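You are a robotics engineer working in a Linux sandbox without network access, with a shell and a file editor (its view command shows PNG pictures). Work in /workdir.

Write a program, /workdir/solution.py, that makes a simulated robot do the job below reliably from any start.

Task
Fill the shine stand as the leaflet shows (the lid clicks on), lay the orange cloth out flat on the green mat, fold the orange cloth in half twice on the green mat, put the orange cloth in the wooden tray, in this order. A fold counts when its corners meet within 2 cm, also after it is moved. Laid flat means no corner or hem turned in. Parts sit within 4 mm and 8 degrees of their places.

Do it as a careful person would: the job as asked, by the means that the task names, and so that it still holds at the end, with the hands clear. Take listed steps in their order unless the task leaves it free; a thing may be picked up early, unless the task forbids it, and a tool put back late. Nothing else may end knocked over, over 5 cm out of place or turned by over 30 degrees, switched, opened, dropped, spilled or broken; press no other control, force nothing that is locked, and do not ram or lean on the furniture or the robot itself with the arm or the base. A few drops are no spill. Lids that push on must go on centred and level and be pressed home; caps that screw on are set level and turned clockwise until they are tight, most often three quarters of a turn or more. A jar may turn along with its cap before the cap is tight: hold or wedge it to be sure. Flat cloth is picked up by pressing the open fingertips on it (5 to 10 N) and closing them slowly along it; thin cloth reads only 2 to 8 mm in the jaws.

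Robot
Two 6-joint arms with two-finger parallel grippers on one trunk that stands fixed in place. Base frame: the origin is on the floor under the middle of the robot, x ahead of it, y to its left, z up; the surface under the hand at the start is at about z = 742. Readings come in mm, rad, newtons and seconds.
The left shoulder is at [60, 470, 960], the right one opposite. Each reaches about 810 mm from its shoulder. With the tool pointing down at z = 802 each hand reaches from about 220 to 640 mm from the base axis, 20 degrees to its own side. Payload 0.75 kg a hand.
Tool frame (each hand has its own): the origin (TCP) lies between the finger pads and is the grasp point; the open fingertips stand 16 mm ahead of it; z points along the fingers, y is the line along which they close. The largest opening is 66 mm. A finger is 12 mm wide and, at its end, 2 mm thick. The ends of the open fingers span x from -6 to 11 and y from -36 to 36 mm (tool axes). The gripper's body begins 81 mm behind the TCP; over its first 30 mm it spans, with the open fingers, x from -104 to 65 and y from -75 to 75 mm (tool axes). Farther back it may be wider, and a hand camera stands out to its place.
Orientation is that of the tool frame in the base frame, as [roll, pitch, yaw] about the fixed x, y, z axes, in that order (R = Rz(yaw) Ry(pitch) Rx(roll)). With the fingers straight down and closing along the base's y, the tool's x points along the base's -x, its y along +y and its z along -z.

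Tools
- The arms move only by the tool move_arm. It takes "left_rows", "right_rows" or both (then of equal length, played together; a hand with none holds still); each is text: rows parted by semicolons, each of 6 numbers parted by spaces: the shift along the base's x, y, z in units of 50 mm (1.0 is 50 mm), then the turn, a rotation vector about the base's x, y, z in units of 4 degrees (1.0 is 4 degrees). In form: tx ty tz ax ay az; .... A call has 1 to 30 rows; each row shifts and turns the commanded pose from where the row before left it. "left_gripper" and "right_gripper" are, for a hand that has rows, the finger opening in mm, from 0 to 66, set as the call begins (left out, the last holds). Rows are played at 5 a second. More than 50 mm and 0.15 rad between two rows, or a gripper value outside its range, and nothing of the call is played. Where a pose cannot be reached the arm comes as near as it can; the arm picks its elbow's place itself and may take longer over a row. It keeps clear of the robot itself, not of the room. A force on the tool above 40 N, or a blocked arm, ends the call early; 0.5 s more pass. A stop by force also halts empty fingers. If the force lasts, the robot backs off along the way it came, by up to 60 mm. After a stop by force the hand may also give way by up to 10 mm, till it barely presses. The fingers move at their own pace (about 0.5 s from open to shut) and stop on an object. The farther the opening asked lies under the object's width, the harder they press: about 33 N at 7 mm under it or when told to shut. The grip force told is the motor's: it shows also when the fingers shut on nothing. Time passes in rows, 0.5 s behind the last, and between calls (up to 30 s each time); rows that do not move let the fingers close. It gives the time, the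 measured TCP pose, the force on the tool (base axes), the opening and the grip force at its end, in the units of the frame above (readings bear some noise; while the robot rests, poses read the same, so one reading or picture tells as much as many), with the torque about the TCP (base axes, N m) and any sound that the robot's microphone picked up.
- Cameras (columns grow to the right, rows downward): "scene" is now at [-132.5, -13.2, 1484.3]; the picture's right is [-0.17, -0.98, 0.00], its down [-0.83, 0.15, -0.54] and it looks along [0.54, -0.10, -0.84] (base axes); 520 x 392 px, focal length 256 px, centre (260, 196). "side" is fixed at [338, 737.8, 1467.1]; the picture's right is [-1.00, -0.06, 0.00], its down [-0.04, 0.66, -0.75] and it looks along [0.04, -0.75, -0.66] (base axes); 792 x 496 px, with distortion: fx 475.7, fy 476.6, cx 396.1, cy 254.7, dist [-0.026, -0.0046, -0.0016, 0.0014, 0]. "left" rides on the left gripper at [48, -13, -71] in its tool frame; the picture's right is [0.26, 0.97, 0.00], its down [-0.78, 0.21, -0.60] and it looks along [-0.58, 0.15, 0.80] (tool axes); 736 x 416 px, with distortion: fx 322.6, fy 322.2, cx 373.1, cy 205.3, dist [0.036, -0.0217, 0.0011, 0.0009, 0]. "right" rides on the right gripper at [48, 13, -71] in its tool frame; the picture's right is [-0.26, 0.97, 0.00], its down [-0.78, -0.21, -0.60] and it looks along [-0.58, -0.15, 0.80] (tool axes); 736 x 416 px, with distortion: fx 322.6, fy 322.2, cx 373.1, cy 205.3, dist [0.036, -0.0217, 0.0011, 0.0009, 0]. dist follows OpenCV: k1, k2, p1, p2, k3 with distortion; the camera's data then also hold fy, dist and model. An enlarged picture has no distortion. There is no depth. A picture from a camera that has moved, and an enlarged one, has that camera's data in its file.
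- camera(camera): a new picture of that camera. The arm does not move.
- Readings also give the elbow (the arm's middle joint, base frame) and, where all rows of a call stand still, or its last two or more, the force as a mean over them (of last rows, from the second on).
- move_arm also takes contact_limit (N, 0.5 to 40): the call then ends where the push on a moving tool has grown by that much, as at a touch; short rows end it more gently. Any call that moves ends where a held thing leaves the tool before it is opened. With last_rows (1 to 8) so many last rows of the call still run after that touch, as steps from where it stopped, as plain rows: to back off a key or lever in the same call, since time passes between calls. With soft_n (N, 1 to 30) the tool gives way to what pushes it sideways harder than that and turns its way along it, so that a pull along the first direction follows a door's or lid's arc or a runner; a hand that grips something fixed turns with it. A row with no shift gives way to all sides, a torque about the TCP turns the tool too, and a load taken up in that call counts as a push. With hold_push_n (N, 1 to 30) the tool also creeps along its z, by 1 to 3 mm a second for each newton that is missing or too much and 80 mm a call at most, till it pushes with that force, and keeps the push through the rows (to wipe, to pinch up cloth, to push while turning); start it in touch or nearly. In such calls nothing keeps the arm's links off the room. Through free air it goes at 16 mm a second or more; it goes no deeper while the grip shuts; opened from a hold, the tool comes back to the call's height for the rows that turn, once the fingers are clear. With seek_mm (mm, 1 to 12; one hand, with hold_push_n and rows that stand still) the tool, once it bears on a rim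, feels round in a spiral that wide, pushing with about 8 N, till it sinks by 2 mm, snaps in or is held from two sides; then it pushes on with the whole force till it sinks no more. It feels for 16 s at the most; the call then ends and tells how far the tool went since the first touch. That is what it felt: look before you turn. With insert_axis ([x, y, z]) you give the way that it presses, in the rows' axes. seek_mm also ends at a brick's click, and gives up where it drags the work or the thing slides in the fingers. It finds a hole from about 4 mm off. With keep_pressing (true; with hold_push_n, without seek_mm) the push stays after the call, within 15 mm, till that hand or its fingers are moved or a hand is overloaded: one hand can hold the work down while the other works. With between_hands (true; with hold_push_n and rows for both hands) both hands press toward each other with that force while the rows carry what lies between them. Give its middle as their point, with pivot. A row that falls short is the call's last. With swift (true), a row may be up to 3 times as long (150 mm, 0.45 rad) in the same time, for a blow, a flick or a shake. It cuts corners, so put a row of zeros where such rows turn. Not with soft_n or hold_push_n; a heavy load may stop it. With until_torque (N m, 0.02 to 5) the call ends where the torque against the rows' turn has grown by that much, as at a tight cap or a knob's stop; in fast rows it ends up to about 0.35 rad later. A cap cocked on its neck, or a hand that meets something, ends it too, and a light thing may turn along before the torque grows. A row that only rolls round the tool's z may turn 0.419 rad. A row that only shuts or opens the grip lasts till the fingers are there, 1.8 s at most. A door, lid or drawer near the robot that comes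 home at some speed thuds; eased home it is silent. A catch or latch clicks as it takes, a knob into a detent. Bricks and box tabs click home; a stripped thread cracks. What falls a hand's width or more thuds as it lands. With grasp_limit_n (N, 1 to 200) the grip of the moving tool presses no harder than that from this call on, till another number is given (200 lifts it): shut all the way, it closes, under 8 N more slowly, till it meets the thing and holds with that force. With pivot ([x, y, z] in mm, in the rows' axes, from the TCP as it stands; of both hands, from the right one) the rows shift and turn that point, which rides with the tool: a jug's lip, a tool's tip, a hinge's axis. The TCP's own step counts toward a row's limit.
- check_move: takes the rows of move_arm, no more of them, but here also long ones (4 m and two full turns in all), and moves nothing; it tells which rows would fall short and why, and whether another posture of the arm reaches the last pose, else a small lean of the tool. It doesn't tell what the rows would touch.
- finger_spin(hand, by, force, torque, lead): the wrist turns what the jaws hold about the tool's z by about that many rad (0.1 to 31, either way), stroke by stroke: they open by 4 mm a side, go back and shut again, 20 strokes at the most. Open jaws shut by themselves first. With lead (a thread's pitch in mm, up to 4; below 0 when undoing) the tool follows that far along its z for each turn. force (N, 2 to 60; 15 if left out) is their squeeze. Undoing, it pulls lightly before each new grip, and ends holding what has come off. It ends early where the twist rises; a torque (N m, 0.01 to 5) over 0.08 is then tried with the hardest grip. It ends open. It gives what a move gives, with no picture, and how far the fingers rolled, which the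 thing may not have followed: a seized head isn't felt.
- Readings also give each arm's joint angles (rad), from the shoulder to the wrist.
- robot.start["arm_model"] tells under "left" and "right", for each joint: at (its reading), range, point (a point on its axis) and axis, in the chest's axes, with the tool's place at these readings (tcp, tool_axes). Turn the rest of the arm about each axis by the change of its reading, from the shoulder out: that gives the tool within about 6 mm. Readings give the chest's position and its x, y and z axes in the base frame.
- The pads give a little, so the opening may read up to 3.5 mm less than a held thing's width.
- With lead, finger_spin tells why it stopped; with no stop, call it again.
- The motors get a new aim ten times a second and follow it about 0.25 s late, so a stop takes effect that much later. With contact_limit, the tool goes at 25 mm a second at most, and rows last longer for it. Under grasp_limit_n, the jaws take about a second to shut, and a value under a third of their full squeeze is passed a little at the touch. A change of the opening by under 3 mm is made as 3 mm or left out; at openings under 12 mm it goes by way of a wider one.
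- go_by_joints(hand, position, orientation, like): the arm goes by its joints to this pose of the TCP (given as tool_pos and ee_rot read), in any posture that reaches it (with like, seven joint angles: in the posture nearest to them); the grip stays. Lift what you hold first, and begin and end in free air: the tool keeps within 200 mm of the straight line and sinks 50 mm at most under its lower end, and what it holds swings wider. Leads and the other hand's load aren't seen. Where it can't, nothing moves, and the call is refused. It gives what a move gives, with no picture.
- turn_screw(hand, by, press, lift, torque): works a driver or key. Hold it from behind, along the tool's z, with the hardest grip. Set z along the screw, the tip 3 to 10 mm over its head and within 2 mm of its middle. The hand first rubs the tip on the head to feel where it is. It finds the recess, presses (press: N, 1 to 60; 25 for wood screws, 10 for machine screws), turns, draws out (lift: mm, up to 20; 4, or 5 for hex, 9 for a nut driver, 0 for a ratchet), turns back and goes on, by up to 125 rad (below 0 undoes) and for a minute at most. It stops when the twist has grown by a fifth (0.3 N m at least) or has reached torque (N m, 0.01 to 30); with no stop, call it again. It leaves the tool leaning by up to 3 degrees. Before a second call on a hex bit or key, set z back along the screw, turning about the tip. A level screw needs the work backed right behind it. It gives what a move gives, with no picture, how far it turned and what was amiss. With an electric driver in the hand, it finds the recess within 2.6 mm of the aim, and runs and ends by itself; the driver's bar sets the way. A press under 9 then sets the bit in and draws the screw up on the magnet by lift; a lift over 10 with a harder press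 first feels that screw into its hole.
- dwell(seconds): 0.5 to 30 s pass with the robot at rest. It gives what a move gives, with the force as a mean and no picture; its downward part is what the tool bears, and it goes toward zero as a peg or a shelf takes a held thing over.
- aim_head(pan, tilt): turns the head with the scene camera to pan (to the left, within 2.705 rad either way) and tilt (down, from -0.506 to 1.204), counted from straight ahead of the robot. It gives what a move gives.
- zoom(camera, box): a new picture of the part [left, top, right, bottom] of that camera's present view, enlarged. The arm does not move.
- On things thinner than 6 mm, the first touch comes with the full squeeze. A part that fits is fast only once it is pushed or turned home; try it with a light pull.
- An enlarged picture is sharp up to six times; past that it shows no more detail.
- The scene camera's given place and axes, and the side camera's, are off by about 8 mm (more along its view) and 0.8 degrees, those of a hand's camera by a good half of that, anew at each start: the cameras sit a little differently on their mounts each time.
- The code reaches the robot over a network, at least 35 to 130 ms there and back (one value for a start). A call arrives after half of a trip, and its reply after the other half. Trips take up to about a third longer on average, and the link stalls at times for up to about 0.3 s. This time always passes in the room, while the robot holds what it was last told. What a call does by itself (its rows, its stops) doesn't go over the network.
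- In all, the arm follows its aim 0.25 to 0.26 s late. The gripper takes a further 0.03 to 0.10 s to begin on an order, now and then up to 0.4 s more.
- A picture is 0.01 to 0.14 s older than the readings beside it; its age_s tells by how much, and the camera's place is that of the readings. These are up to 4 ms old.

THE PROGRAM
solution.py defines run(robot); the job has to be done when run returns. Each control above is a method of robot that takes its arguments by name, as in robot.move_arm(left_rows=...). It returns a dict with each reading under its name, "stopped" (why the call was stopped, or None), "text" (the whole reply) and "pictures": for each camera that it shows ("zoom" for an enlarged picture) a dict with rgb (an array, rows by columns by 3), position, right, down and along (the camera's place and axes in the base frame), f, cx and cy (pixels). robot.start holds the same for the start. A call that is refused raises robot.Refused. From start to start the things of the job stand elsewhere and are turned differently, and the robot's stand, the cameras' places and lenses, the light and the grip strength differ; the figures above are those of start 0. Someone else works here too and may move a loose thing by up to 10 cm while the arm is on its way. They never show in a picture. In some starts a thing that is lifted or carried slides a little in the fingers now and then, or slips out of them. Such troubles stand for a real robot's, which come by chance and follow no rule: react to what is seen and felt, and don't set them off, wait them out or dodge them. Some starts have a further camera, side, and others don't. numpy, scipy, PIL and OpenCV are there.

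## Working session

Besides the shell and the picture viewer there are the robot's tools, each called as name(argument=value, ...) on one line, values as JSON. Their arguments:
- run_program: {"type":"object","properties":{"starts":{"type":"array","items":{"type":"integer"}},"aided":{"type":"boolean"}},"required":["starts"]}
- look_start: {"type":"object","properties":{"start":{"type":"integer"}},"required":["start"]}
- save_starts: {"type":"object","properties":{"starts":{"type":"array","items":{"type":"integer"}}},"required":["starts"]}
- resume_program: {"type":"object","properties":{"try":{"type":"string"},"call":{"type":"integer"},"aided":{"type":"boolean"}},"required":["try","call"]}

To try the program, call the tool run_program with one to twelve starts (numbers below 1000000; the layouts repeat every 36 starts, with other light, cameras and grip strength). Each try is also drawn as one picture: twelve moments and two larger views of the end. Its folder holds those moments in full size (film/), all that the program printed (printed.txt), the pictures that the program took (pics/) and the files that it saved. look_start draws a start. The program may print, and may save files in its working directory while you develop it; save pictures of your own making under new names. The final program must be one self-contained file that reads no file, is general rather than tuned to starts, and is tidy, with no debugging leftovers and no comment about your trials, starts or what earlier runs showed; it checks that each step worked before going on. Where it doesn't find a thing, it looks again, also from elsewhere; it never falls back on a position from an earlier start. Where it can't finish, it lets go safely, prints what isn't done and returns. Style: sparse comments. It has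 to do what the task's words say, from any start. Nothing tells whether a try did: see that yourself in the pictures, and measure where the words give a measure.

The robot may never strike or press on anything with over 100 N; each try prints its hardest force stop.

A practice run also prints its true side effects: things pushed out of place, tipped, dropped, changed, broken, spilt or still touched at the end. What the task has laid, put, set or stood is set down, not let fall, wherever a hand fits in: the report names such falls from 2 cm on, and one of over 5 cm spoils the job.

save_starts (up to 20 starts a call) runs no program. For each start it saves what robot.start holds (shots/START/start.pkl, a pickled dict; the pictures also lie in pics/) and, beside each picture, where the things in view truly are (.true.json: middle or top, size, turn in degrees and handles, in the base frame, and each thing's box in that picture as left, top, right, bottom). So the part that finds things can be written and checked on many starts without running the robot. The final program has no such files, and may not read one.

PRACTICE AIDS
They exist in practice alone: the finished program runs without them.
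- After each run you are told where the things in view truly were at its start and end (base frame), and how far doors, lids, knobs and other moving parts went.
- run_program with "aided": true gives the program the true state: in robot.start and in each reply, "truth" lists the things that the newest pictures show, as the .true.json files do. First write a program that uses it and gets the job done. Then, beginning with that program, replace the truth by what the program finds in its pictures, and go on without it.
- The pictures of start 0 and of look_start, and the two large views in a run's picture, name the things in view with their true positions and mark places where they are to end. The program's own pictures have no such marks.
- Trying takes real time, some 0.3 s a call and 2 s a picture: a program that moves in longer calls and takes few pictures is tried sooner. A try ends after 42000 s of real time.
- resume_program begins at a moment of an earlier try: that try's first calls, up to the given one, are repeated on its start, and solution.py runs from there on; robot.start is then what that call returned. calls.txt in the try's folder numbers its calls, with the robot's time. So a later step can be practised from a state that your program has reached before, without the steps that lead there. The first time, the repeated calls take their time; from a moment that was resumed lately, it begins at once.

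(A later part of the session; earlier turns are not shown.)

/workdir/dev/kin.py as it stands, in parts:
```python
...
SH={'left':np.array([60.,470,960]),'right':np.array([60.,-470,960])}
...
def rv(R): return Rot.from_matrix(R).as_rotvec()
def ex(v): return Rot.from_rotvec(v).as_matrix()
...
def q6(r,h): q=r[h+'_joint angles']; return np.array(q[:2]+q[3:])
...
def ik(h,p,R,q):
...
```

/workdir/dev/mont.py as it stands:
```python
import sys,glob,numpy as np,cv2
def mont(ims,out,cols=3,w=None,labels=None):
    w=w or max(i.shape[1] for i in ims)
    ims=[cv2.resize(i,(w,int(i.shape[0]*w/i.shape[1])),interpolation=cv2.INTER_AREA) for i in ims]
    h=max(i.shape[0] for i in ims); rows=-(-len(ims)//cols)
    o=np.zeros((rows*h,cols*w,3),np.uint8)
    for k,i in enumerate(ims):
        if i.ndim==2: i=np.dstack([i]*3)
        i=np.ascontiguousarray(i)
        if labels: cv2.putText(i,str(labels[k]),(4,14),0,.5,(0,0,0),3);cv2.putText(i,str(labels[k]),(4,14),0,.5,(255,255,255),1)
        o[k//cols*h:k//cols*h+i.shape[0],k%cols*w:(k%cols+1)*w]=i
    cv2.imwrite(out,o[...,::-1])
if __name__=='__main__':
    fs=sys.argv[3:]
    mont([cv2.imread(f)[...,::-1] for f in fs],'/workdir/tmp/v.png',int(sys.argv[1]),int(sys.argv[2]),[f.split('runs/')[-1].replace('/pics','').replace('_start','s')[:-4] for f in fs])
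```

View /workdir/tmp/v1.png

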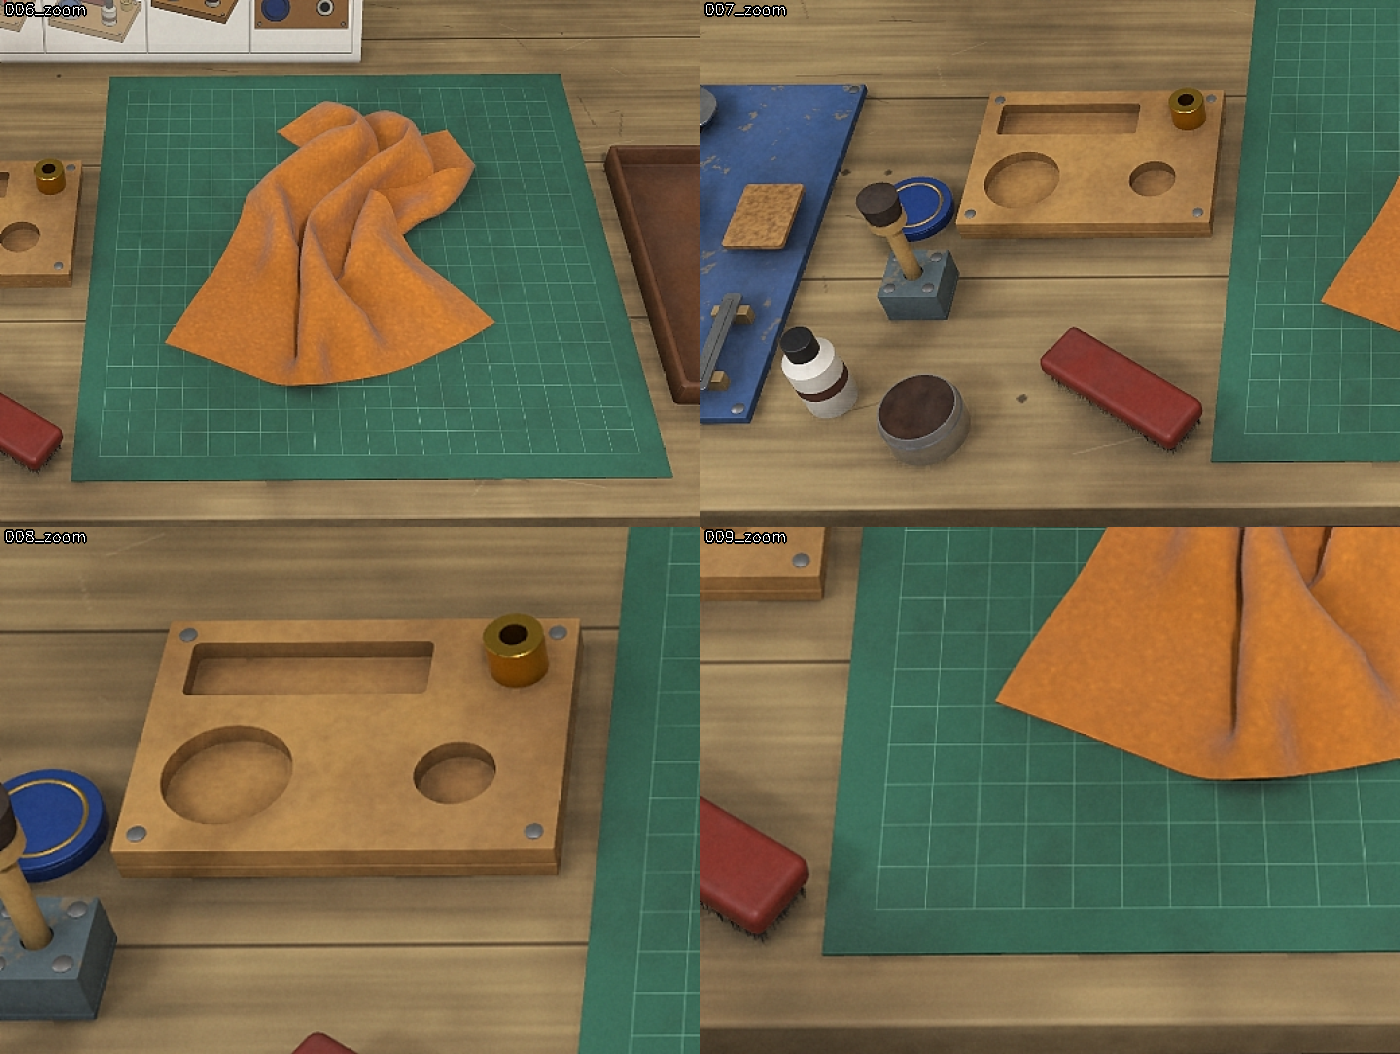

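View /workdir/tmp/v.png

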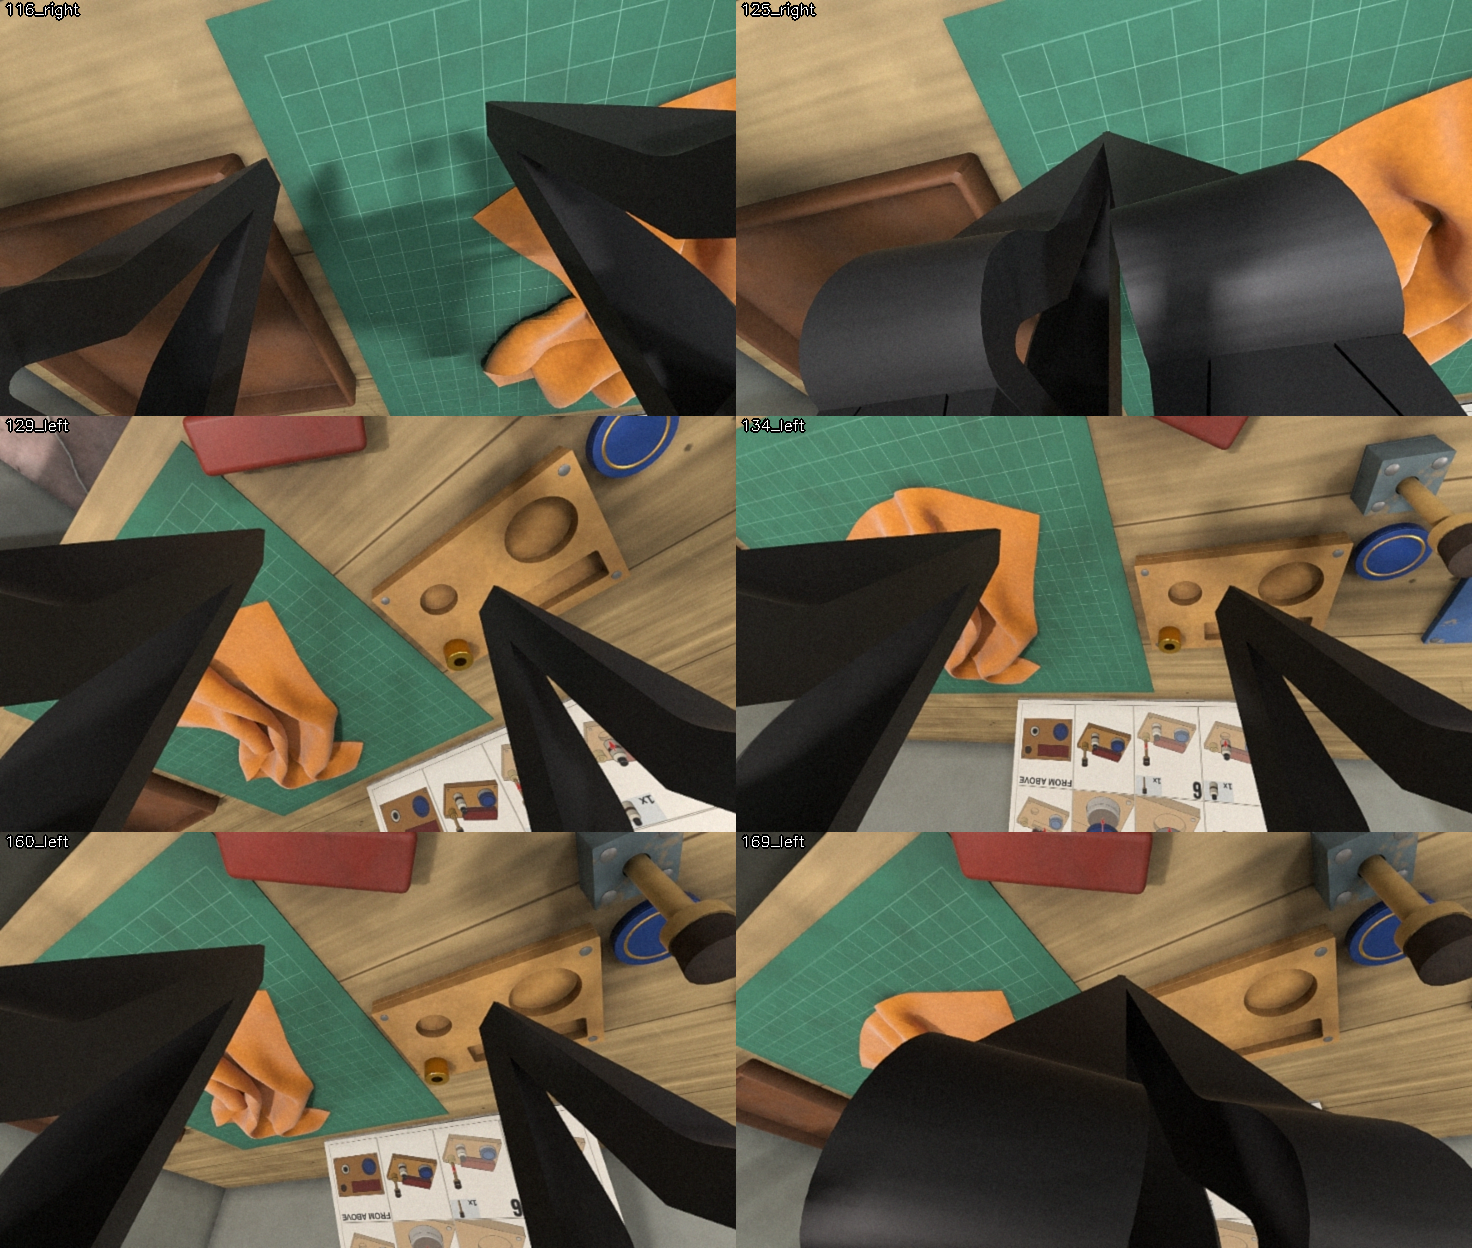

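```bash
cd /workdir/dev; cat > a1.py <<'E'
import pickle
from kin import *
np.set_printoptions(precision=1,suppress=True,linewidth=170)
for s in (0,1,5):
    D=pickle.load(open(f'../runs/004_start{s}/data.pkl','rb'))
    for h in SH:
        X=[];prev=None
        for l in D['log']:
            if h not in l['hs']: continue
            q=q6(l['r'],h); c=ik(h,*l['cmd'][h],q)
            if prev is not None and l['tag']=='big':
                p0,R0=prev; p1,R1=l['cmd'][h]
                cb=ik(h,p1+(p0-p1)*.1,ex(rv(R0@R1.T)*.1)@R1,c)
                X.append((q-c,c-cb,q,np.array(l['r'][h+'_tool_pos'])-p1,l['r'][h+'_force']))
            elif l['tag'][:1]=='s' and s==0 and l['tag'] in('s0','s1','s4'): print(l['tag'],(c-c0)*1e3,(q-q0)*1e3,(q-c)*1e3,l['r'][h+'_force'])
            prev=l['cmd'][h]; q0=q;c0=c
        X=[np.array(x) for x in zip(*X)]
        print(s,h,'pos err',X[3].mean(0),X[3].std(0))
        for j in range(6):
            k=abs(X[1][:,j])>.008
            A=np.c_[np.ones(k.sum()),np.sign(X[1][k,j])]; b=X[0][k,j]*1e3; w=np.linalg.lstsq(A,b,rcond=None)[0]
            print('  j',j,k.sum(),w,'res',round((A@w-b).std(),1))
E
python3 a1.py
cat > a2.py <<'E'
import pickle,cv2,numpy as np
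from mont import mont
ims=[]
for s in range(6):
    d=pickle.load(open(f'../shots/{s}/start.pkl','rb'))
    ims.append(d['pictures']['left']['rgb'][60:240,200:560])
mont(ims,'../tmp/v.png',3)
E
python3 a2.py
```

```text
0 left pos err [-2.6  2.  -8.3] [2.5 2.8 3.2]
  j 0 10 [ 0.9 -3. ] res 4.5
  j 1 11 [ 16.9 -11.4] res 4.6
  j 2 13 [  7.1 -12.8] res 8.8
  j 3 5 [-0. -3.] res 1.1
  j 4 8 [ 6.4 -3.1] res 5.6
  j 5 12 [-1.4 -8.7] res 4.3
s0 [30.  0.  0.  0. -0. -0.] [24.  2. -2. -5.  0. 12.] [ -3.9   7.2  25.5  -3.  -18.4  -1.9] [-2.2, -2.6, 0.6]
s0 [-8. -0.  0. -0. -0.  0.] [0. 0. 0. 0. 1. 0.] [  4.1   7.2  25.5  -3.  -17.4  -1.9] [-3.5, -2.6, 0.3]
s0 [-8. -0. -0. -0.  0.  0.] [-10.   3.  -5.   5.   4.  -7.] [  2.1  10.2  20.5   2.  -13.4  -8.9] [-3.2, -2.6, 0.8]
s0 [-8. -0.  0. -0. -0.  0.] [-2.  0.  0. -4.  2.  4.] [  8.1  10.2  20.5  -2.  -11.4  -4.9] [-3.9, -1.6, 0.3]
s0 [-8.  0. -0.  0.  0. -0.] [-12.   0.  -2.   0.  -4.  -2.] [  4.1  10.2  18.5  -2.  -15.4  -6.9] [-1.8, -0.6, 0.4]
s0 [-8. -0.  0. -0. -0.  0.] [-7.  2. -3.  2.  7.  0.] [ 5.1 12.2 15.5 -0.  -8.4 -6.9] [-1.1, -0.7, 0.5]
s0 [10. -0. -0.  0.  0. -0.] [ 1.  0. -2. -5. -3.  7.] [ -3.9  12.2  13.5  -5.  -11.4   0.1] [0.1, -0.8, 0.4]
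s1 [ 0. 30. -0. -0.  0.  0.] [ 2. 23.  2.  7. -4. -5.] [ -1.9   5.2  15.5   2.  -15.4  -4.9] [-0.7, -0.1, 1.0]
s1 [-0. -8.  0.  0. -0. -0.] [ 0.  1. -2.  0.  5.  0.] [ -1.9  14.2  13.5   2.  -10.4  -4.9] [-1.7, -1.1, 0.9]
s1 [ 0. -8.  0.  0. -0. -0.] [0. 0. 0. 0. 0. 0.] [ -1.9  22.2  13.5   2.  -10.4  -4.9] [0.4, -0.2, -1.5]
s1 [ 0. -8.  0.  0. -0. -0.] [ 0. -3.  0. -2. -3.  0.] [ -1.9  27.2  13.5  -0.  -13.4  -4.9] [1.9, 1.9, -3.6]
s1 [ 0. -8.  0.  0. -0. -0.] [ 0. -5.  0.  2.  7. -2.] [-1.9 30.2 13.5  2.  -6.4 -6.9] [0.8, 0.9, -2.8]
s1 [-0. -8. -0.  0.  0. -0.] [  0. -11.   0.  -2.   0.   0.] [-1.9 27.2 13.5 -0.  -6.4 -6.9] [0.5, 0.1, -2.7]
s1 [-0. 10. -0. -0.  0.  0.] [ 0.  0.  0.  0. -2.  0.] [-1.9 17.2 13.5 -0.  -8.4 -6.9] [0.4, 0.7, -0.9]
s4 [ 0.  0. -0. -0. 30.  0.] [ 0.  0.  0.  5. 28. -3.] [ -1.9  17.2  10.5   3.  -10.4 -11.9] [0.5, 0.4, -0.6]
s4 [ 0. -0.  0.  0. -8. -0.] [ 0.  0.  0.  0. -2.  0.] [ -1.9  17.2  10.5   3.   -4.4 -11.9] [0.9, 0.5, -0.5]
s4 [-0. -0. -0. -0. -8.  0.] [  0.   0.   0.  -3. -12.   0.] [ -1.9  17.2  10.5  -0.   -8.4 -11.9] [0.6, 0.5, 0.6]
s4 [ 0.  0.  0.  0. -8. -0.] [ 0.  0.  0.  2. -5.  0.] [ -1.9  17.2  10.5   2.   -5.4 -11.9] [0.8, -0.8, -0.6]
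s4 [-0.  0. -0. -0. -8.  0.] [ 0.  0.  0. -4. -9. 10.] [-1.9 17.2 10.5 -2.  -6.4 -1.9] [0.4, 0.7, -0.4]
s4 [-0. -0.  0. -0. -8. -0.] [ 0.  0.  0.  0. -3.  2.] [-1.9 17.2 10.5 -2.  -1.4  0.1] [-0.2, 1.0, -0.4]
s4 [ 0. -0. -0. -0. 10.  0.] [ 0.  0.  0.  0. -2.  0.] [ -1.9  17.2  10.5  -2.  -13.4   0.1] [2.3, 0.0, -0.5]
0 right pos err [-2.8 -3.3 -9.9] [2.7 2.6 3.4]
  j 0 22 [-1.8 -3.2] res 2.4
  j 1 19 [ 15.4 -11.6] res 4.3
  j 2 22 [ 13.7 -14.3] res 6.3
  j 3 16 [ 2.7 -5.4] res 6.2
  j 4 23 [-2.7 -6.5] res 6.6
  j 5 22 [-5.6 -8.8] res 6.8
1 left pos err [-2.2  2.6 -7. ] [2.1 2.3 2.8]
  j 0 9 [ 1.7 -4.7] res 1.9
  j 1 12 [ 13.9 -10.6] res 2.7
  j 2 12 [  6.9 -10.6] res 3.4
  j 3 5 [ 1.3 -7.8] res 0.8
  j 4 10 [ 5.6 -3.4] res 4.0
  j 5 12 [  1.1 -11. ] res 4.4
1 right pos err [-3.1 -3.4 -8.7] [2.3 2.6 3.4]
  j 0 21 [-0.  -3.7] res 2.4
  j 1 20 [13.7 -9.4] res 3.1
  j 2 22 [12.6 -9.9] res 2.8
  j 3 17 [-1.4 -3.3] res 5.4
  j 4 23 [-0.5 -4.4] res 3.9
  j 5 22 [-0.8 -7.1] res 6.2
5 left pos err [ -2.9   2.7 -10.3] [1.2 2.2 3.5]
  j 0 9 [ 0.6 -0.7] res 1.6
  j 1 10 [ 17.1 -13.7] res 3.5
  j 2 12 [  9.8 -12.2] res 4.1
  j 3 3 [-2.3 -2.3] res 2.1
  j 4 11 [ 5.1 -5.7] res 4.5
  j 5 12 [-2.6 -8.5] res 2.2
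5 right pos err [ -4.1  -2.  -11.2] [2.1 2.3 3.3]
  j 0 23 [ 0.6 -2.5] res 2.8
  j 1 16 [ 15.9 -11.6] res 3.4
  j 2 21 [ 14.7 -11.7] res 6.8
  j 3 15 [ 1.  -7.1] res 13.2
  j 4 23 [-3.  -6.1] res 5.1
  j 5 22 [ -1.9 -10.6] res 12.2
```

View /workdir/tmp/v.png

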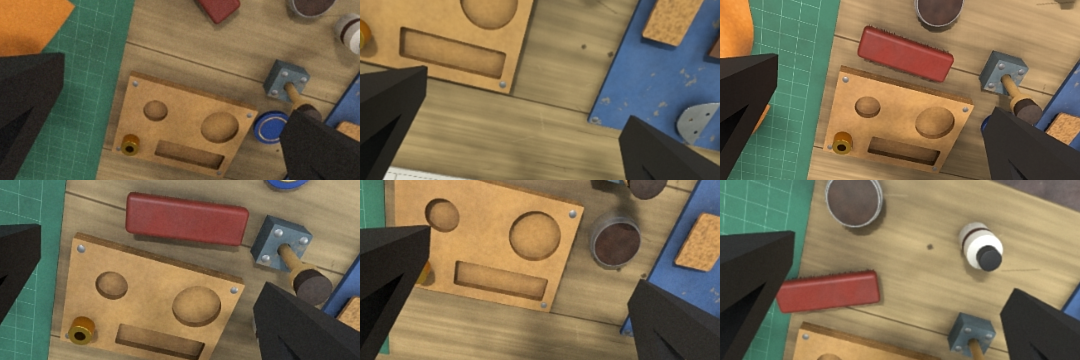

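```bash
cd /workdir/dev; cat > vis.py <<'E'
import numpy as np, cv2
from scipy import ndimage as ndi
from scipy.optimize import least_squares
from kin import *
class Cam:
    def __init__(s,pic):
        s.rgb=pic['rgb']; s.p=np.array(pic['position'],float)
        u,_,v=np.linalg.svd(np.c_[pic['right'],pic['down'],pic['along']]); s.R=u@v
        s.f=np.array([pic['f'],pic.get('fy',pic['f'])]); s.c=np.array([pic['cx'],pic['cy']])-.5
        s.dist=np.array(pic.get('dist',np.zeros(5)),float); s.h,s.w=s.rgb.shape[:2]
    def at(s,p,R):
        import copy; o=copy.copy(s); o.p=p; o.R=R; return o
    def moved(s,x): return s.at(s.p+x[:3],ex(x[3:6])@s.R)
    def proj(s,P):
        X=(np.asarray(P,float)-s.p)@s.R; z=np.maximum(X[...,2],1e-3); x=X[...,0]/z; y=X[...,1]/z
        k1,k2,p1,p2,k3=s.dist; r=np.minimum(x*x+y*y,2.2); g=1+r*(k1+r*(k2+r*k3))
        xc,yc=np.clip(x,-2,2),np.clip(y,-2,2)
        return np.stack([x*g+2*p1*xc*yc+p2*(r+2*xc*xc),y*g+p1*(r+2*yc*yc)+2*p2*xc*yc],-1)*s.f+s.c
    def rays(s,uv):
        uv=np.asarray(uv,float); n=(uv-s.c)/s.f
        if s.dist.any(): n=cv2.undistortPoints(n.reshape(-1,1,2),np.eye(3),s.dist).reshape(uv.shape)
        return np.concatenate([n,np.ones(n.shape[:-1]+(1,))],-1)@s.R.T
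    def onz(s,uv,z):
        d=s.rays(uv); return s.p+d*((z-s.p[2])/d[...,2])[...,None]
    def inside(s,uv,m=0): return (uv[...,0]>=m)&(uv[...,0]<=s.w-1-m)&(uv[...,1]>=m)&(uv[...,1]<=s.h-1-m)
    def ortho(s,c,half,z,res=1.,img=None):
        a=np.arange(half,-half-1e-6,-res); X,Y=np.meshgrid(c[0]+a,c[1]+a,indexing='ij')
        uv=s.proj(np.dstack([X,Y,X*0+z])).astype(np.float32)
        return cv2.remap(s.rgb if img is None else img,uv[...,0],uv[...,1],cv2.INTER_LINEAR)
def sample(img,uv):
    sh=uv.shape[:-1]; u=uv.reshape(-1,sh[-1],2).astype(np.float32)
    o=cv2.remap(img,u[...,0],u[...,1],cv2.INTER_LINEAR,borderMode=cv2.BORDER_REPLICATE)
    return o.reshape(sh+img.shape[2:])
def greenness(rgb):
    f=cv2.GaussianBlur(rgb.astype(np.float32),(0,0),.7)+6
    return (f[...,1]-f[...,0])/(f[...,1]+f[...,0])
def seg(a,b,n):
    a,b=np.array(a,float),np.array(b,float); t=(np.arange(n)+.5)/n
    return a+t[:,None]*(b-a),np.tile((b-a)/np.linalg.norm(b-a),(n,1))
def cat(L): return [np.concatenate(x) for x in zip(*L)]
def normals(cam,P,T):
    uv=cam.proj(P); t=cam.proj(P+T*.2)-uv; t/=np.linalg.norm(t,axis=1)[:,None]+1e-9
    return uv,np.c_[-t[:,1],t[:,0]]
def peak(S,off):
    k=np.clip(S.argmax(1),1,len(off)-2); i=np.arange(len(S)); a,b,c=S[i,k-1],S[i,k],S[i,k+1]
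    d=np.clip(.5*(a-c)/np.minimum(a-2*b+c,-1e-9),-1,1)
    return off[k]+d*(off[1]-off[0]),np.where((b>=a)&(b>=c),b,0)
def mat_edges(m,z=742,n=40):
    c=[m[:2]+218*np.array(s) for s in((1,1),(-1,1),(-1,-1),(1,-1))]
    return cat([seg(np.r_[c[i],z],np.r_[c[(i+1)%4],z],n) for i in range(4)])
E
cat > a3.py <<'E'
import pickle
from vis import *
from mont import mont
np.set_printoptions(precision=2,suppress=True,linewidth=170)
for s in (0,1,5):
    D=pickle.load(open(f'../runs/004_start{s}/data.pkl','rb'))
    m=np.array([t for t in D['pics'][0]['truth'] if t['name']=='green mat'][0]['top'])
    cams=[Cam(p['pic']) for p in D['pics'][1:5]]
    print([(c.f[0],c.c) for c in cams])
    P,T=mat_edges(m); P[P[:,0]<m[0]-217.9,2]=740; x=np.zeros(6)
    for w in (25,6,3):
        obs=[]
        for c in cams[:1 if w>10 else 4]:
            uv,n=normals(c.moved(x),P,T); off=np.arange(-w,w+.1,.5)
            S=-np.gradient(sample(greenness(c.rgb),uv[:,None]+off[:,None]*n[:,None]),axis=1)
            d,st=peak(S,off); k=(st>.02)&c.inside(uv,w); obs.append((c,P[k],(uv+d[:,None]*n)[k],n[k]))
        r=least_squares(lambda x:np.concatenate([((c.moved(x).proj(P)-u)*n).sum(1) for c,P,u,n in obs]),x,loss='cauchy',f_scale=.5,x_scale=[1,1,1,.001,.001,.001]); x=r.x
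    print(s,x[:3],np.degrees(x[3:]),np.median(abs(r.fun)))
    o=cams[0].moved(x).ortho(m,230,742,.5); g=o[...,1].astype(np.float32); g=g-cv2.medianBlur(o[...,1].copy(),15); g[greenness(o)<.15]=np.nan
    from scipy.signal import find_peaks
    for ax in (0,1):
        pr=np.nan_to_num(np.nanmean(g,ax)); pk=find_peaks(ndi.gaussian_filter1d(pr,1),height=2,distance=20)[0]; print(230-pk*.5)
    if s==0:
        c=cams[2].moved(x); cv2.imwrite('../tmp/v.png',c.ortho(m+[25,330,0],120,758,.25)[...,::-1])
    pickle.dump(x,open(f'../tmp/scx{s}.pkl','wb'))
E
python3 a3.py 2>&1 | grep -v -i -e warn -e nanmean
```

```text
[(np.float64(844.0), array([172.9, 183.1])), (np.float64(978.3), array([519.5, 141.1])), (np.float64(1709.8), array([658.7, 197.2])), (np.float64(1543.0), array([311.7,  -1.4]))]
0 [  0.8   -3.03 -12.05] [ 0.35  0.33 -0.22] 0.12909626839326707
[ 198.5  178.5  158.5  138.5  119.    99.    79.5   59.    39.5   19.5   -0.5  -20.5  -40.   -60.   -80.   -99.5 -119.5 -139.5 -159.5 -179.  -199. ]
[ 199.   179.5  159.5  139.5  119.5   99.5   80.5   60.    40.    20.     0.   -19.5  -39.5  -60.   -79.5  -99.  -119.  -139.  -159.  -179.  -198.5]
[(np.float64(816.0), array([174.2, 149.2])), (np.float64(944.9), array([520.9,  99.7])), (np.float64(1652.4), array([660.7, 128.6])), (np.float64(1485.6), array([313.8, -69.2]))]
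1 [-0.2   1.92 15.22] [-0.32 -1.04 -0.18] 0.17119937895827333
[ 198.5  178.5  158.5  138.5  119.    98.5   79.5   59.5   39.5   19.5   -0.5  -20.5  -40.   -60.   -80.  -100.  -119.5 -140.  -159.5 -179.5 -199.5]
[ 199.5  179.5  159.5  140.   119.5  100.5   81.    60.5   40.5   20.5    0.   -19.5  -39.5  -59.5  -79.5  -99.  -119.  -139.  -158.5 -178.5 -198.5]
[(np.float64(871.9), array([130.8, 216.7])), (np.float64(1012.2), array([468.7, 180.8])), (np.float64(1767.2), array([574.3, 263.8])), (np.float64(1598.7), array([226.9,  65.7]))]
5 [ 9.52  2.62 -2.91] [ 0.51  0.84 -0.05] 0.20637135957568264
[ 198.5  178.5  158.5  138.5  119.    99.    79.5   59.    39.5   19.5   -0.5  -20.5  -40.   -60.   -80.  -100.  -119.5 -140.  -159.5 -179.  -199. ]
[ 199.5  180.   159.5  139.5  120.   100.    80.5   60.    40.    20.     0.   -19.5  -39.5  -60.   -79.5  -99.5 -119.5 -139.5 -159.5 -179.  -199. ]
```

View /workdir/tmp/v.png

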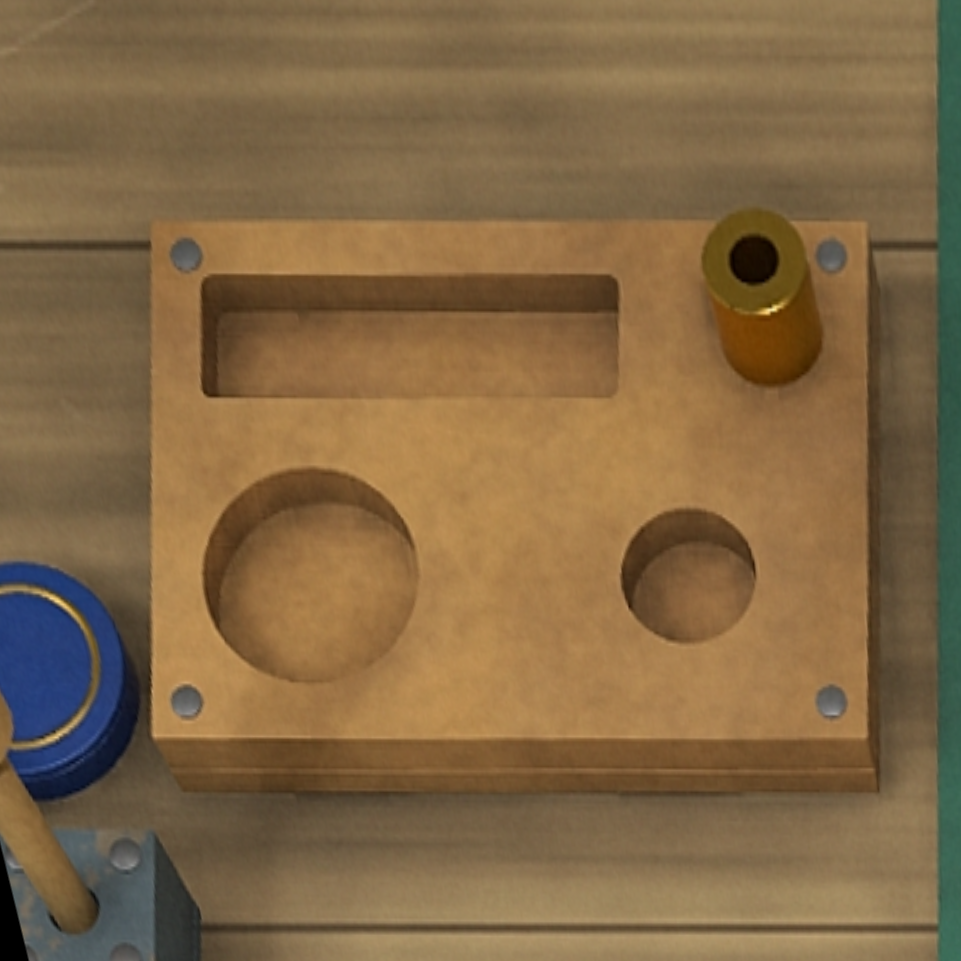

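```bash
cd /workdir/dev; sed -i 's/+218\*np.array/+220*np.array/' vis.py; cat >> vis.py <<'E'
def grid_model(m):
    a=np.arange(-200,201,20.); b=np.concatenate([a[:-1]+6,a[:-1]+14]); A,Bb=[v.ravel() for v in np.meshgrid(a,b)]
    P=np.r_[np.c_[A,Bb,A*0],np.c_[Bb,A,A*0]]+[m[0],m[1],742]
    return P,np.r_[np.tile([0,1.,0],(len(A),1)),np.tile([1.,0,0],(len(A),1))]
def grid_obs(c,m,wmm):
    P,T=grid_model(m); uv,n=normals(c,P,T); k=c.inside(uv,4)&((P-c.p)@c.R[:,2]>20); P,T,uv,n=P[k],T[k],uv[k],n[k]
    if not len(P): return P,uv,n
    sc=np.abs(((c.proj(P+np.cross(T,[0,0,1]))-uv)*n).sum(1))
    g=np.log(c.rgb[...,0].astype(np.float32)+c.rgb[...,1]+10); G=greenness(c.rgb)
    ok=cv2.erode(cv2.morphologyEx((G>.14).astype(np.uint8),cv2.MORPH_CLOSE,np.ones((5,5))),np.ones((7,7)))
    ridge=(cv2.GaussianBlur(g,(0,0),.8)-cv2.GaussianBlur(g,(0,0),2.2))*ok
    off=np.arange(-30,30.1,.5); t=np.c_[n[:,1],-n[:,0]]
    S=np.mean([sample(ridge,uv[:,None]+off[:,None]*n[:,None]+a*t[:,None]) for a in(-3,-1.5,0,1.5,3)],0)
    S[np.abs(off)[None]>np.maximum(sc*wmm,1.6)[:,None]]=0
    d,st=peak(S,off); k=(st>.02)&(sc>.4)
    return P[k],(uv+d[:,None]*n)[k],n[k]
XS=np.array([1,1,1,.003,.003,.003])
def fit_grid(cams,m,x,ws,prior=None):
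    for w in ws:
        obs=[(c,)+grid_obs(c.moved(x),m,w) for c in cams]
        r=least_squares(lambda x:np.concatenate([((c.moved(x).proj(P)-u)*n).sum(1) for c,P,u,n in obs]+[x/XS*.02]),x,loss='cauchy',f_scale=max(.4,w/3),x_scale=XS); x=r.x
    return x,r
def coarse(c,top,m):
    small=cv2.resize(c.rgb,None,fx=.125,fy=.125,interpolation=cv2.INTER_AREA)
    ok=cv2.erode((small.max(2).astype(int)-small.min(2)>22).astype(np.uint8),np.ones((3,3)))>0
    v,u=np.nonzero(ok); uv=np.c_[u,v]*8+3.5; f=small.astype(np.float32)+6; g=((f[...,1]-f[...,0])/(f[...,1]+f[...,0]))[ok]
    rays=c.rays(uv); x=np.zeros(6)
    for sg in (8,3,1):
        tb=cv2.GaussianBlur(top,(0,0),sg)
        def res(x):
            d=rays@ex(x[3:]).T; p=c.p+x[:3]; Q=p+d*((742-p[2])/np.minimum(d[:,2],-.05))[:,None]
            s=sample(tb,(400-(Q[:,1::-1]-m[1::-1]))/2); e=s-g; e-=np.median(e)
            return np.r_[e*k/.1,x[:3]/8,x[3:]/.1]
        Q=c.moved(x).onz(uv,742); k=(np.abs(Q-m)[:,:2]<[260,330]).all(1)&(rays[:,2]<0)
        def jac(x): return np.array([(res(x+d)-res(x-d))/2/d.sum() for d in np.diag(XS)]).T
        x=least_squares(res,x,jac,loss='soft_l1',x_scale=XS,max_nfev=20).x
    return x
E
cat > a4.py <<'E'
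import pickle
from vis import *
np.set_printoptions(precision=2,suppress=True,linewidth=170)
out={}
for s in (0,1,5):
    D=pickle.load(open(f'../runs/004_start{s}/data.pkl','rb'))
    m=np.array([t for t in D['pics'][0]['truth'] if t['name']=='green mat'][0]['top'])
    cams=[Cam(p['pic']) for p in D['pics'][1:5]]
    x=pickle.load(open(f'../tmp/scx{s}.pkl','rb')); x,r=fit_grid(cams,m,x,(4,1.5)); print(s,x[:3],np.degrees(x[3:]),np.median(abs(r.fun)))
    pickle.dump(x,open(f'../tmp/scx{s}.pkl','wb'))
    top=None
    for c in [Cam(D['pics'][0]['pic'])]+cams[:2]:
        o=c.moved(x).ortho(m,400,742,2); top=o if top is None else np.where(cv2.erode(o.max(2),np.ones((3,3)))[...,None]>0,o,top)
    top=greenness(top)
    for p in D['pics'][5:]:
        c=Cam(p['pic']); h=p['cam']
        if p['r'][h+'_opening']<60: continue
        x0=coarse(c,top,m); x,r=fit_grid([c],m,x0,(9,5,2,1)); q=q6(p['r'],h)
        tp=np.array(p['r'][h+'_tool_pos']); dt=c.p+x[:3]+ex(x[3:])@(tp-c.p)-tp
        good=(abs(r.fun)<.7).sum()
        if s==0: print(h,q,dt,np.degrees(x[3:]),good,len(r.fun))
        if good>60 and good>.8*len(r.fun): out.setdefault((s,h),[]).append((q,tp,eul(p['r'][h+'_ee_rot']),c.p,c.R,c.moved(x).p,c.moved(x).R,p['cmd'][h],r.jac.T@r.jac))
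print({k:len(v) for k,v in out.items()})
pickle.dump(out,open('../tmp/poses.pkl','wb'))
E
time python3 a4.py
```

```text
0 [-1.85 -1.87 -6.3 ] [ 0.34  0.43 -0.22] 0.12156634431111012
right [0.84 0.5  1.72 0.02 0.38 0.93] [ 4.   -7.94  2.37] [0.15 0.17 1.17] 260 263
right [ 0.84  0.49  1.56 -0.    0.88  1.63] [ 0.77 -6.    1.7 ] [1.05 0.76 1.77] 489 490
right [ 0.62  0.46  1.68 -0.    0.6   0.76] [ 3.12 -6.8   2.32] [0.57 0.4  1.4 ] 367 367
right [0.53 0.32 1.78 0.   1.08 0.75] [ 2.33 -3.53  1.95] [2.02 0.96 1.6 ] 326 327
right [ 0.52  0.26  1.95 -0.01  0.36 -0.95] [ 2.96 -4.37  3.41] [-0.45  0.17  0.91] 290 299
right [ 0.62  0.68  1.22 -0.    1.28 -0.87] [ 1.92 -0.13  2.28] [1.55 1.31 2.  ] 450 454
right [ 0.5   0.09  2.08  0.01  0.57 -0.15] [ 3.43 -4.09  3.01] [0.46 0.42 1.35] 297 302
right [0.37 0.44 1.53 0.   1.   1.07] [ 0.34 -5.53  2.05] [1.52 0.32 1.91] 178 178
right [ 0.77  0.64  1.17  0.    1.21 -0.41] [ 2.39 -1.97  2.87] [1.01 1.28 2.14] 392 392
right [ 0.69  0.5   1.35  0.    1.39 -0.44] [ 2.76 -0.42  2.26] [1.68 1.55 2.09] 671 671
right [0.73 0.53 1.58 0.01 0.58 1.13] [ 2.7  -7.32  1.78] [0.54 0.27 1.44] 294 297
right [ 0.98  0.14  1.91 -0.    0.6   0.71] [ 3.83 -4.71  2.26] [0.29 0.37 1.45] 484 492
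right [ 0.52 -0.1   2.27 -0.    0.6  -0.64] [ 2.29 -1.31  3.05] [0.35 0.55 1.02] 450 456
right [ 0.63 -0.06  2.24  0.    0.52 -0.84] [ 2.09 -1.97  2.76] [-0.    0.45  1.07] 443 448
right [ 0.81  0.09  1.87 -0.01  1.03  0.24] [ 2.26 -2.34  2.51] [1.04 1.19 1.99] 563 572
right [ 0.95  0.01  2.04  0.    0.65 -0.34] [ 3.14 -2.41  3.22] [0.05 0.52 1.46] 347 350
right [ 0.53  0.41  1.46  0.    1.29 -0.63] [ 2.28 -0.21  2.37] [1.75 1.15 1.97] 646 649
right [0.98 0.41 1.73 0.   0.88 1.07] [ 2.12 -4.74  2.28] [0.99 1.18 1.71] 517 521
right [0.48 0.56 1.38 0.   1.38 0.72] [ 1.5  -3.29  1.98] [2.58 1.21 1.76] 320 321
right [ 0.52  0.17  1.91 -0.01  0.97 -0.37] [ 2.77 -1.06  2.59] [1.29 1.04 1.64] 563 568
right [ 0.6   0.27  1.66  0.01  0.91 -0.5 ] [ 2.39 -2.35  3.05] [0.69 0.76 1.82] 481 482
right [0.76 0.23 2.17 0.   0.15 1.03] [ 4.38 -8.32  1.54] [-0.11 -0.23  0.75] 380 382
right [ 0.56  0.03  2.36  0.02  0.35 -0.29] [ 3.88 -3.93  3.  ] [0.1  0.36 0.97] 363 367
right [0.78 0.04 2.22 0.   0.56 0.53] [ 3.02 -4.67  2.11] [0.47 0.51 1.36] 504 508
right [ 0.69  0.23  2.1  -0.    0.83  0.69] [ 2.27 -3.28  2.01] [1.41 1.13 1.26] 473 477
left [ 0.68  0.21  1.72  0.    1.21 -0.35] [-1.53 -6.94 -4.35] [-0.61 -1.9   2.33] 414 418
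left [ 0.92  0.41  1.55  0.    1.23 -0.34] [-2.7  -8.31 -4.16] [-1.03 -1.74  2.2 ] 518 529
left [0.84 0.06 1.88 0.   0.99 0.32] [-0.07 -8.41 -1.56] [-1.36 -0.95  2.05] 520 522
left [ 0.71  0.24  1.64  0.    1.1  -0.25] [-0.47 -7.47 -2.71] [-1.06 -1.56  2.32] 494 495
left [ 0.93  0.26  1.77 -0.    1.22 -0.02] [-2.2  -8.4  -4.68] [-1.05 -1.66  2.12] 547 549
left [ 0.76  0.39  1.44 -0.    1.23 -0.75] [-2.65 -6.95 -3.75] [-0.86 -1.91  2.38] 534 536
left [ 0.7   0.4   1.59 -0.    0.93 -0.84] [-1.86 -7.89 -1.5 ] [-1.06 -1.64  2.29] 479 482
left [ 0.79  0.54  1.28 -0.    1.4   0.36] [ 0.08 -6.98 -4.55] [-0.91 -1.58  2.12] 399 399
left [ 0.72  0.04  1.99 -0.01  0.96 -0.2 ] [ 0.01 -8.16 -2.18] [-1.02 -1.43  2.28] 325 326
left [ 0.87  0.28  1.56 -0.    1.4   0.67] [ 0.06 -6.78 -4.98] [-1.16 -1.38  2.19] 406 408
left [ 0.76  0.43  1.41 -0.    1.31 -0.38] [-1.73 -7.54 -3.77] [-0.8  -1.86  2.31] 535 537
left [ 0.88  0.29  1.71  0.    0.84 -0.41] [-2.05 -9.23 -0.58] [-1.47 -1.08  2.2 ] 433 434
left [ 0.74  0.29  1.77  0.    0.81 -0.97] [-2.31 -8.17 -1.46] [-1.38 -1.72  2.27] 534 540
left [ 0.74 -0.    2.14  0.    0.76 -0.07] [ 0.02 -8.08 -1.58] [-1.3  -1.24  2.05] 288 292
left [ 0.74 -0.    2.14  0.    0.76 -0.07] [-0.12 -7.69 -1.84] [-1.39 -1.19  2.09] 270 274
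1 [-2.19  2.2  20.89] [-0.27 -0.92 -0.18] 0.12014422650576505
5 [7.85 4.97 3.11] [ 0.45  1.   -0.07] 0.12050839504908437
{(0, 'right'): 25, (0, 'left'): 15, (1, 'right'): 25, (1, 'left'): 14, (5, 'right'): 25, (5, 'left'): 14}
real	0m29.830s
user	0m50.321s
sys	0m1.241s
```

```bash
cd /workdir/dev; cat > a5.py <<'E'
import pickle,sys
from vis import *
np.set_printoptions(precision=2,suppress=True,linewidth=190)
out=pickle.load(open('../tmp/poses.pkl','rb'))
def true_fk(h,q,w):
    a1=q[1];a2=a1+q[2];a3=a2+q[4]
    dq=w[:6].copy()
    dq[1]+=w[12]*(np.sin(a1+.2)+.6*np.sin(a2)+.12*np.sin(a3)-1.1)
    dq[2]+=w[13]*(np.sin(a2)+.2*np.sin(a3)-1)
    dq[4]+=w[14]*np.sin(a3)+w[15]*np.tanh(np.sin(a3)*20)
    p,R=fk(h,q+dq,np.array(L)+np.r_[0,w[19:22]])
    return p+w[16:19],R
SC=np.r_[[.01]*6,[1]*3,[.01]*3,[.01]*4,[1]*6]
for name,free in (('off+mount',list(range(12))),('+sag',list(range(16))),('+base',list(range(12))+[16,17,18]),('all',list(range(22)))):
  print(name)
  for (s,h),Ls in out.items():
    dat=[]
    for q,tp,tR,cp,cR,tcp,tcR,cmd,H in Ls:
        dat.append((ik(h,tp,tR,q),tR.T@(cp-tp),tR.T@cR,tcp,tcR))
    def err(v):
        w=np.zeros(22); w[free]=v; w*=SC; E=[]
        for q,mp,mR,tcp,tcR in dat:
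            p,R=true_fk(h,q,w); mR2=ex(w[9:12])@mR; Rt=tcR@mR2.T; pt=tcp-Rt@(mp+w[6:9])
            E.append(np.r_[pt-p,np.degrees(rv(Rt@R.T))])
        return np.array(E)
    r=least_squares(lambda v:np.r_[(err(v)/[.4,.4,.4,.1,.1,.1]).ravel(),v/4],np.zeros(len(free)),loss='soft_l1')
    print(s,h[0],'rms',np.sqrt((err(r.x)**2).mean(0)),r.x)
E
time python3 a5.py
```

```text
off+mount
0 r rms [0.65 0.26 0.24 0.06 0.09 0.08] [-1.62 -0.37  0.39  3.48  0.   -4.98 -2.02 -3.18 -2.   -0.51  0.36 -1.22]
0 l rms [0.27 0.8  0.72 0.07 0.05 0.07] [ 1.11 -1.8   1.95 -0.72 -4.31  4.24 -2.36 -3.49  5.55 -0.35  1.13 -1.01]
1 r rms [0.3  0.54 0.43 0.07 0.06 0.04] [ 0.48 -0.56  1.07 -0.54 -2.53  1.45  4.12  5.93 -4.12  0.76  0.07  1.46]
1 l rms [0.25 0.73 0.52 0.04 0.1  0.04] [-0.07  0.9  -1.35 -2.82  3.82  0.65  4.04  0.06 -3.92 -0.06  0.55 -1.57]
5 r rms [0.47 0.38 0.23 0.1  0.07 0.06] [ 1.58  0.46 -0.71 -3.28  0.8  -0.87  0.83 -2.39 -4.85  0.32 -0.05  0.22]
5 l rms [0.47 0.36 0.4  0.1  0.11 0.08] [-3.46 -0.7  -0.12  7.76  2.28  1.08 -2.39 -1.23  1.9   1.04  0.55 -0.42]
+sag
0 r rms [0.63 0.23 0.21 0.07 0.07 0.08] [-1.63 -0.6   0.42  3.48  0.08 -4.8  -2.06 -3.27 -1.12 -0.5   0.4  -1.4   0.28  0.01  0.2   0.09]
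0 l rms [0.24 0.73 0.3  0.07 0.06 0.07] [ 1.08 -2.1   1.85 -0.52 -3.87  4.16 -2.6  -3.33  7.38 -0.53  1.2  -0.96  1.24 -0.55 -0.7   0.29]
1 r rms [0.22 0.51 0.21 0.08 0.08 0.04] [ 0.48 -0.7   1.05 -0.57 -2.36  1.66  4.09  5.84 -3.33  0.73  0.11  1.28  0.51 -0.25  0.17  0.01]
1 l rms [0.23 0.68 0.25 0.06 0.08 0.05] [-0.08  0.98 -1.26 -2.93  3.58  0.61  4.27 -0.13 -4.72  0.05  0.5  -1.66 -0.78  1.36  1.57 -0.28]
5 r rms [0.48 0.37 0.22 0.1  0.07 0.06] [ 1.58  0.53 -0.75 -3.28  0.74 -0.73  0.88 -2.44 -5.08  0.32 -0.05  0.08 -0.14 -0.07  0.1  -0.02]
5 l rms [0.41 0.4  0.39 0.08 0.12 0.08] [-3.42 -0.59  0.08  7.76  2.1   1.12 -2.38 -1.06  1.16  1.05  0.57 -0.4  -0.41  2.25 -0.22 -0.05]
+base
0 r rms [0.29 0.24 0.17 0.05 0.06 0.08] [-1.17 -0.06 -0.3   3.48  0.34 -4.05 -2.18 -2.95 -2.11 -0.41  0.36 -1.71  0.15 -2.86 -0.69]
0 l rms [0.22 0.26 0.29 0.06 0.04 0.07] [ 0.15 -0.35 -0.07 -0.71 -3.66  3.19 -3.26 -2.23  4.52 -0.25  1.02 -1.12 -7.44  0.18 -0.87]
1 r rms [0.18 0.13 0.15 0.03 0.04 0.03] [ 0.09 -0.03  0.31 -0.54 -2.33  1.58  3.91  5.38 -3.74  0.69  0.12  0.95 -2.92 -0.12  0.38]
1 l rms [0.16 0.13 0.19 0.06 0.06 0.04] [ 0.83  0.01  0.27 -2.75  3.08  1.57  5.1  -1.14 -4.17 -0.17  0.6  -1.52  6.47 -0.61  0.96]
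5 r rms [0.15 0.15 0.15 0.04 0.05 0.05] [ 0.99  0.35 -0.68 -3.25  0.83 -1.13  1.   -3.17 -5.38  0.23 -0.01 -0.11 -1.28  2.97 -0.84]
5 l rms [0.21 0.23 0.39 0.06 0.06 0.08] [-2.41 -0.65 -0.4   7.79  2.29  1.93 -2.11 -2.22  0.47  0.94  0.71 -0.61  4.13  4.18 -1.93]
all
0 r rms [0.25 0.19 0.16 0.04 0.05 0.08] [-1.18  0.01 -0.38  3.47  0.24 -4.01 -2.1  -2.92 -0.93 -0.43  0.38 -1.75 -0.02 -0.23  0.07  0.1   0.57 -2.5   0.11 -0.84 -0.57 -1.05]
0 l rms [0.2  0.26 0.26 0.05 0.04 0.07] [ 0.19 -0.45  0.08 -0.67 -3.67  3.23 -3.2  -2.31  2.42 -0.3   1.03 -1.08  0.01  0.38 -0.56  0.13 -6.6  -0.28 -0.85  0.21 -0.75  2.65]
1 r rms [0.14 0.1  0.15 0.03 0.04 0.03] [ 0.08 -0.06  0.29 -0.55 -2.35  1.59  3.96  5.44 -1.9   0.68  0.14  0.94  0.07 -0.15  0.09  0.04 -2.67  0.11  0.84 -0.7  -0.21 -1.85]
1 l rms [0.15 0.13 0.15 0.03 0.04 0.04] [ 0.84 -0.16  0.32 -2.71  3.18  1.57  5.14 -1.29 -1.28 -0.21  0.61 -1.52  0.14  0.66  1.6  -0.15  7.01 -0.96  1.33  0.27 -0.41 -1.36]
5 r rms [0.14 0.13 0.15 0.04 0.04 0.05] [ 0.99  0.45 -0.62 -3.26  0.63 -1.12  1.01 -3.12 -2.49  0.24 -0.02 -0.11 -0.1   0.08  0.14  0.01 -1.39  2.88  0.36 -0.29  0.14 -2.58]
5 l rms [0.25 0.2  0.36 0.05 0.05 0.08] [-2.34 -0.52 -0.21  7.76  2.02  2.02 -2.07 -2.37  0.63  0.96  0.71 -0.58 -0.38  1.09 -0.69  0.15  4.51  4.47 -1.13  0.71 -0.46  0.52]
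real	0m14.716s
user	0m14.814s
sys	0m0.076s
```

```bash
cd /workdir/dev
cat > a6.py <<'E'
import pickle
from vis import *
from mont import mont
D=pickle.load(open('../runs/004_start0/data.pkl','rb'))
ims=[p['pic']['rgb'] for p in D['pics'] if p['cam']=='right' and p['r']['right_opening']>60]
a=np.mean(ims,0); a=(255*np.clip(a/150,0,1)**.7).astype(np.uint8)
a=cv2.resize(a,None,fx=2,fy=2,interpolation=cv2.INTER_CUBIC)
cv2.imwrite('../tmp/v.png',a[...,::-1])
print([(p['cam'],p['r'][p['cam']+'_opening']) for p in D['pics'][5:]][-22:])
E
python3 a6.py
```

```text
[('right', 30.0), ('right', 10.1), ('right', 0.0), ('left', 65.9), ('left', 65.9), ('left', 65.9), ('left', 65.9), ('left', 65.9), ('left', 65.9), ('left', 65.9), ('left', 65.9), ('left', 65.9), ('left', 65.9), ('left', 65.9), ('left', 65.9), ('left', 65.9), ('left', 65.9), ('left', 65.9), ('left', 49.9), ('left', 30.0), ('left', 10.1), ('left', 0.0)]
```

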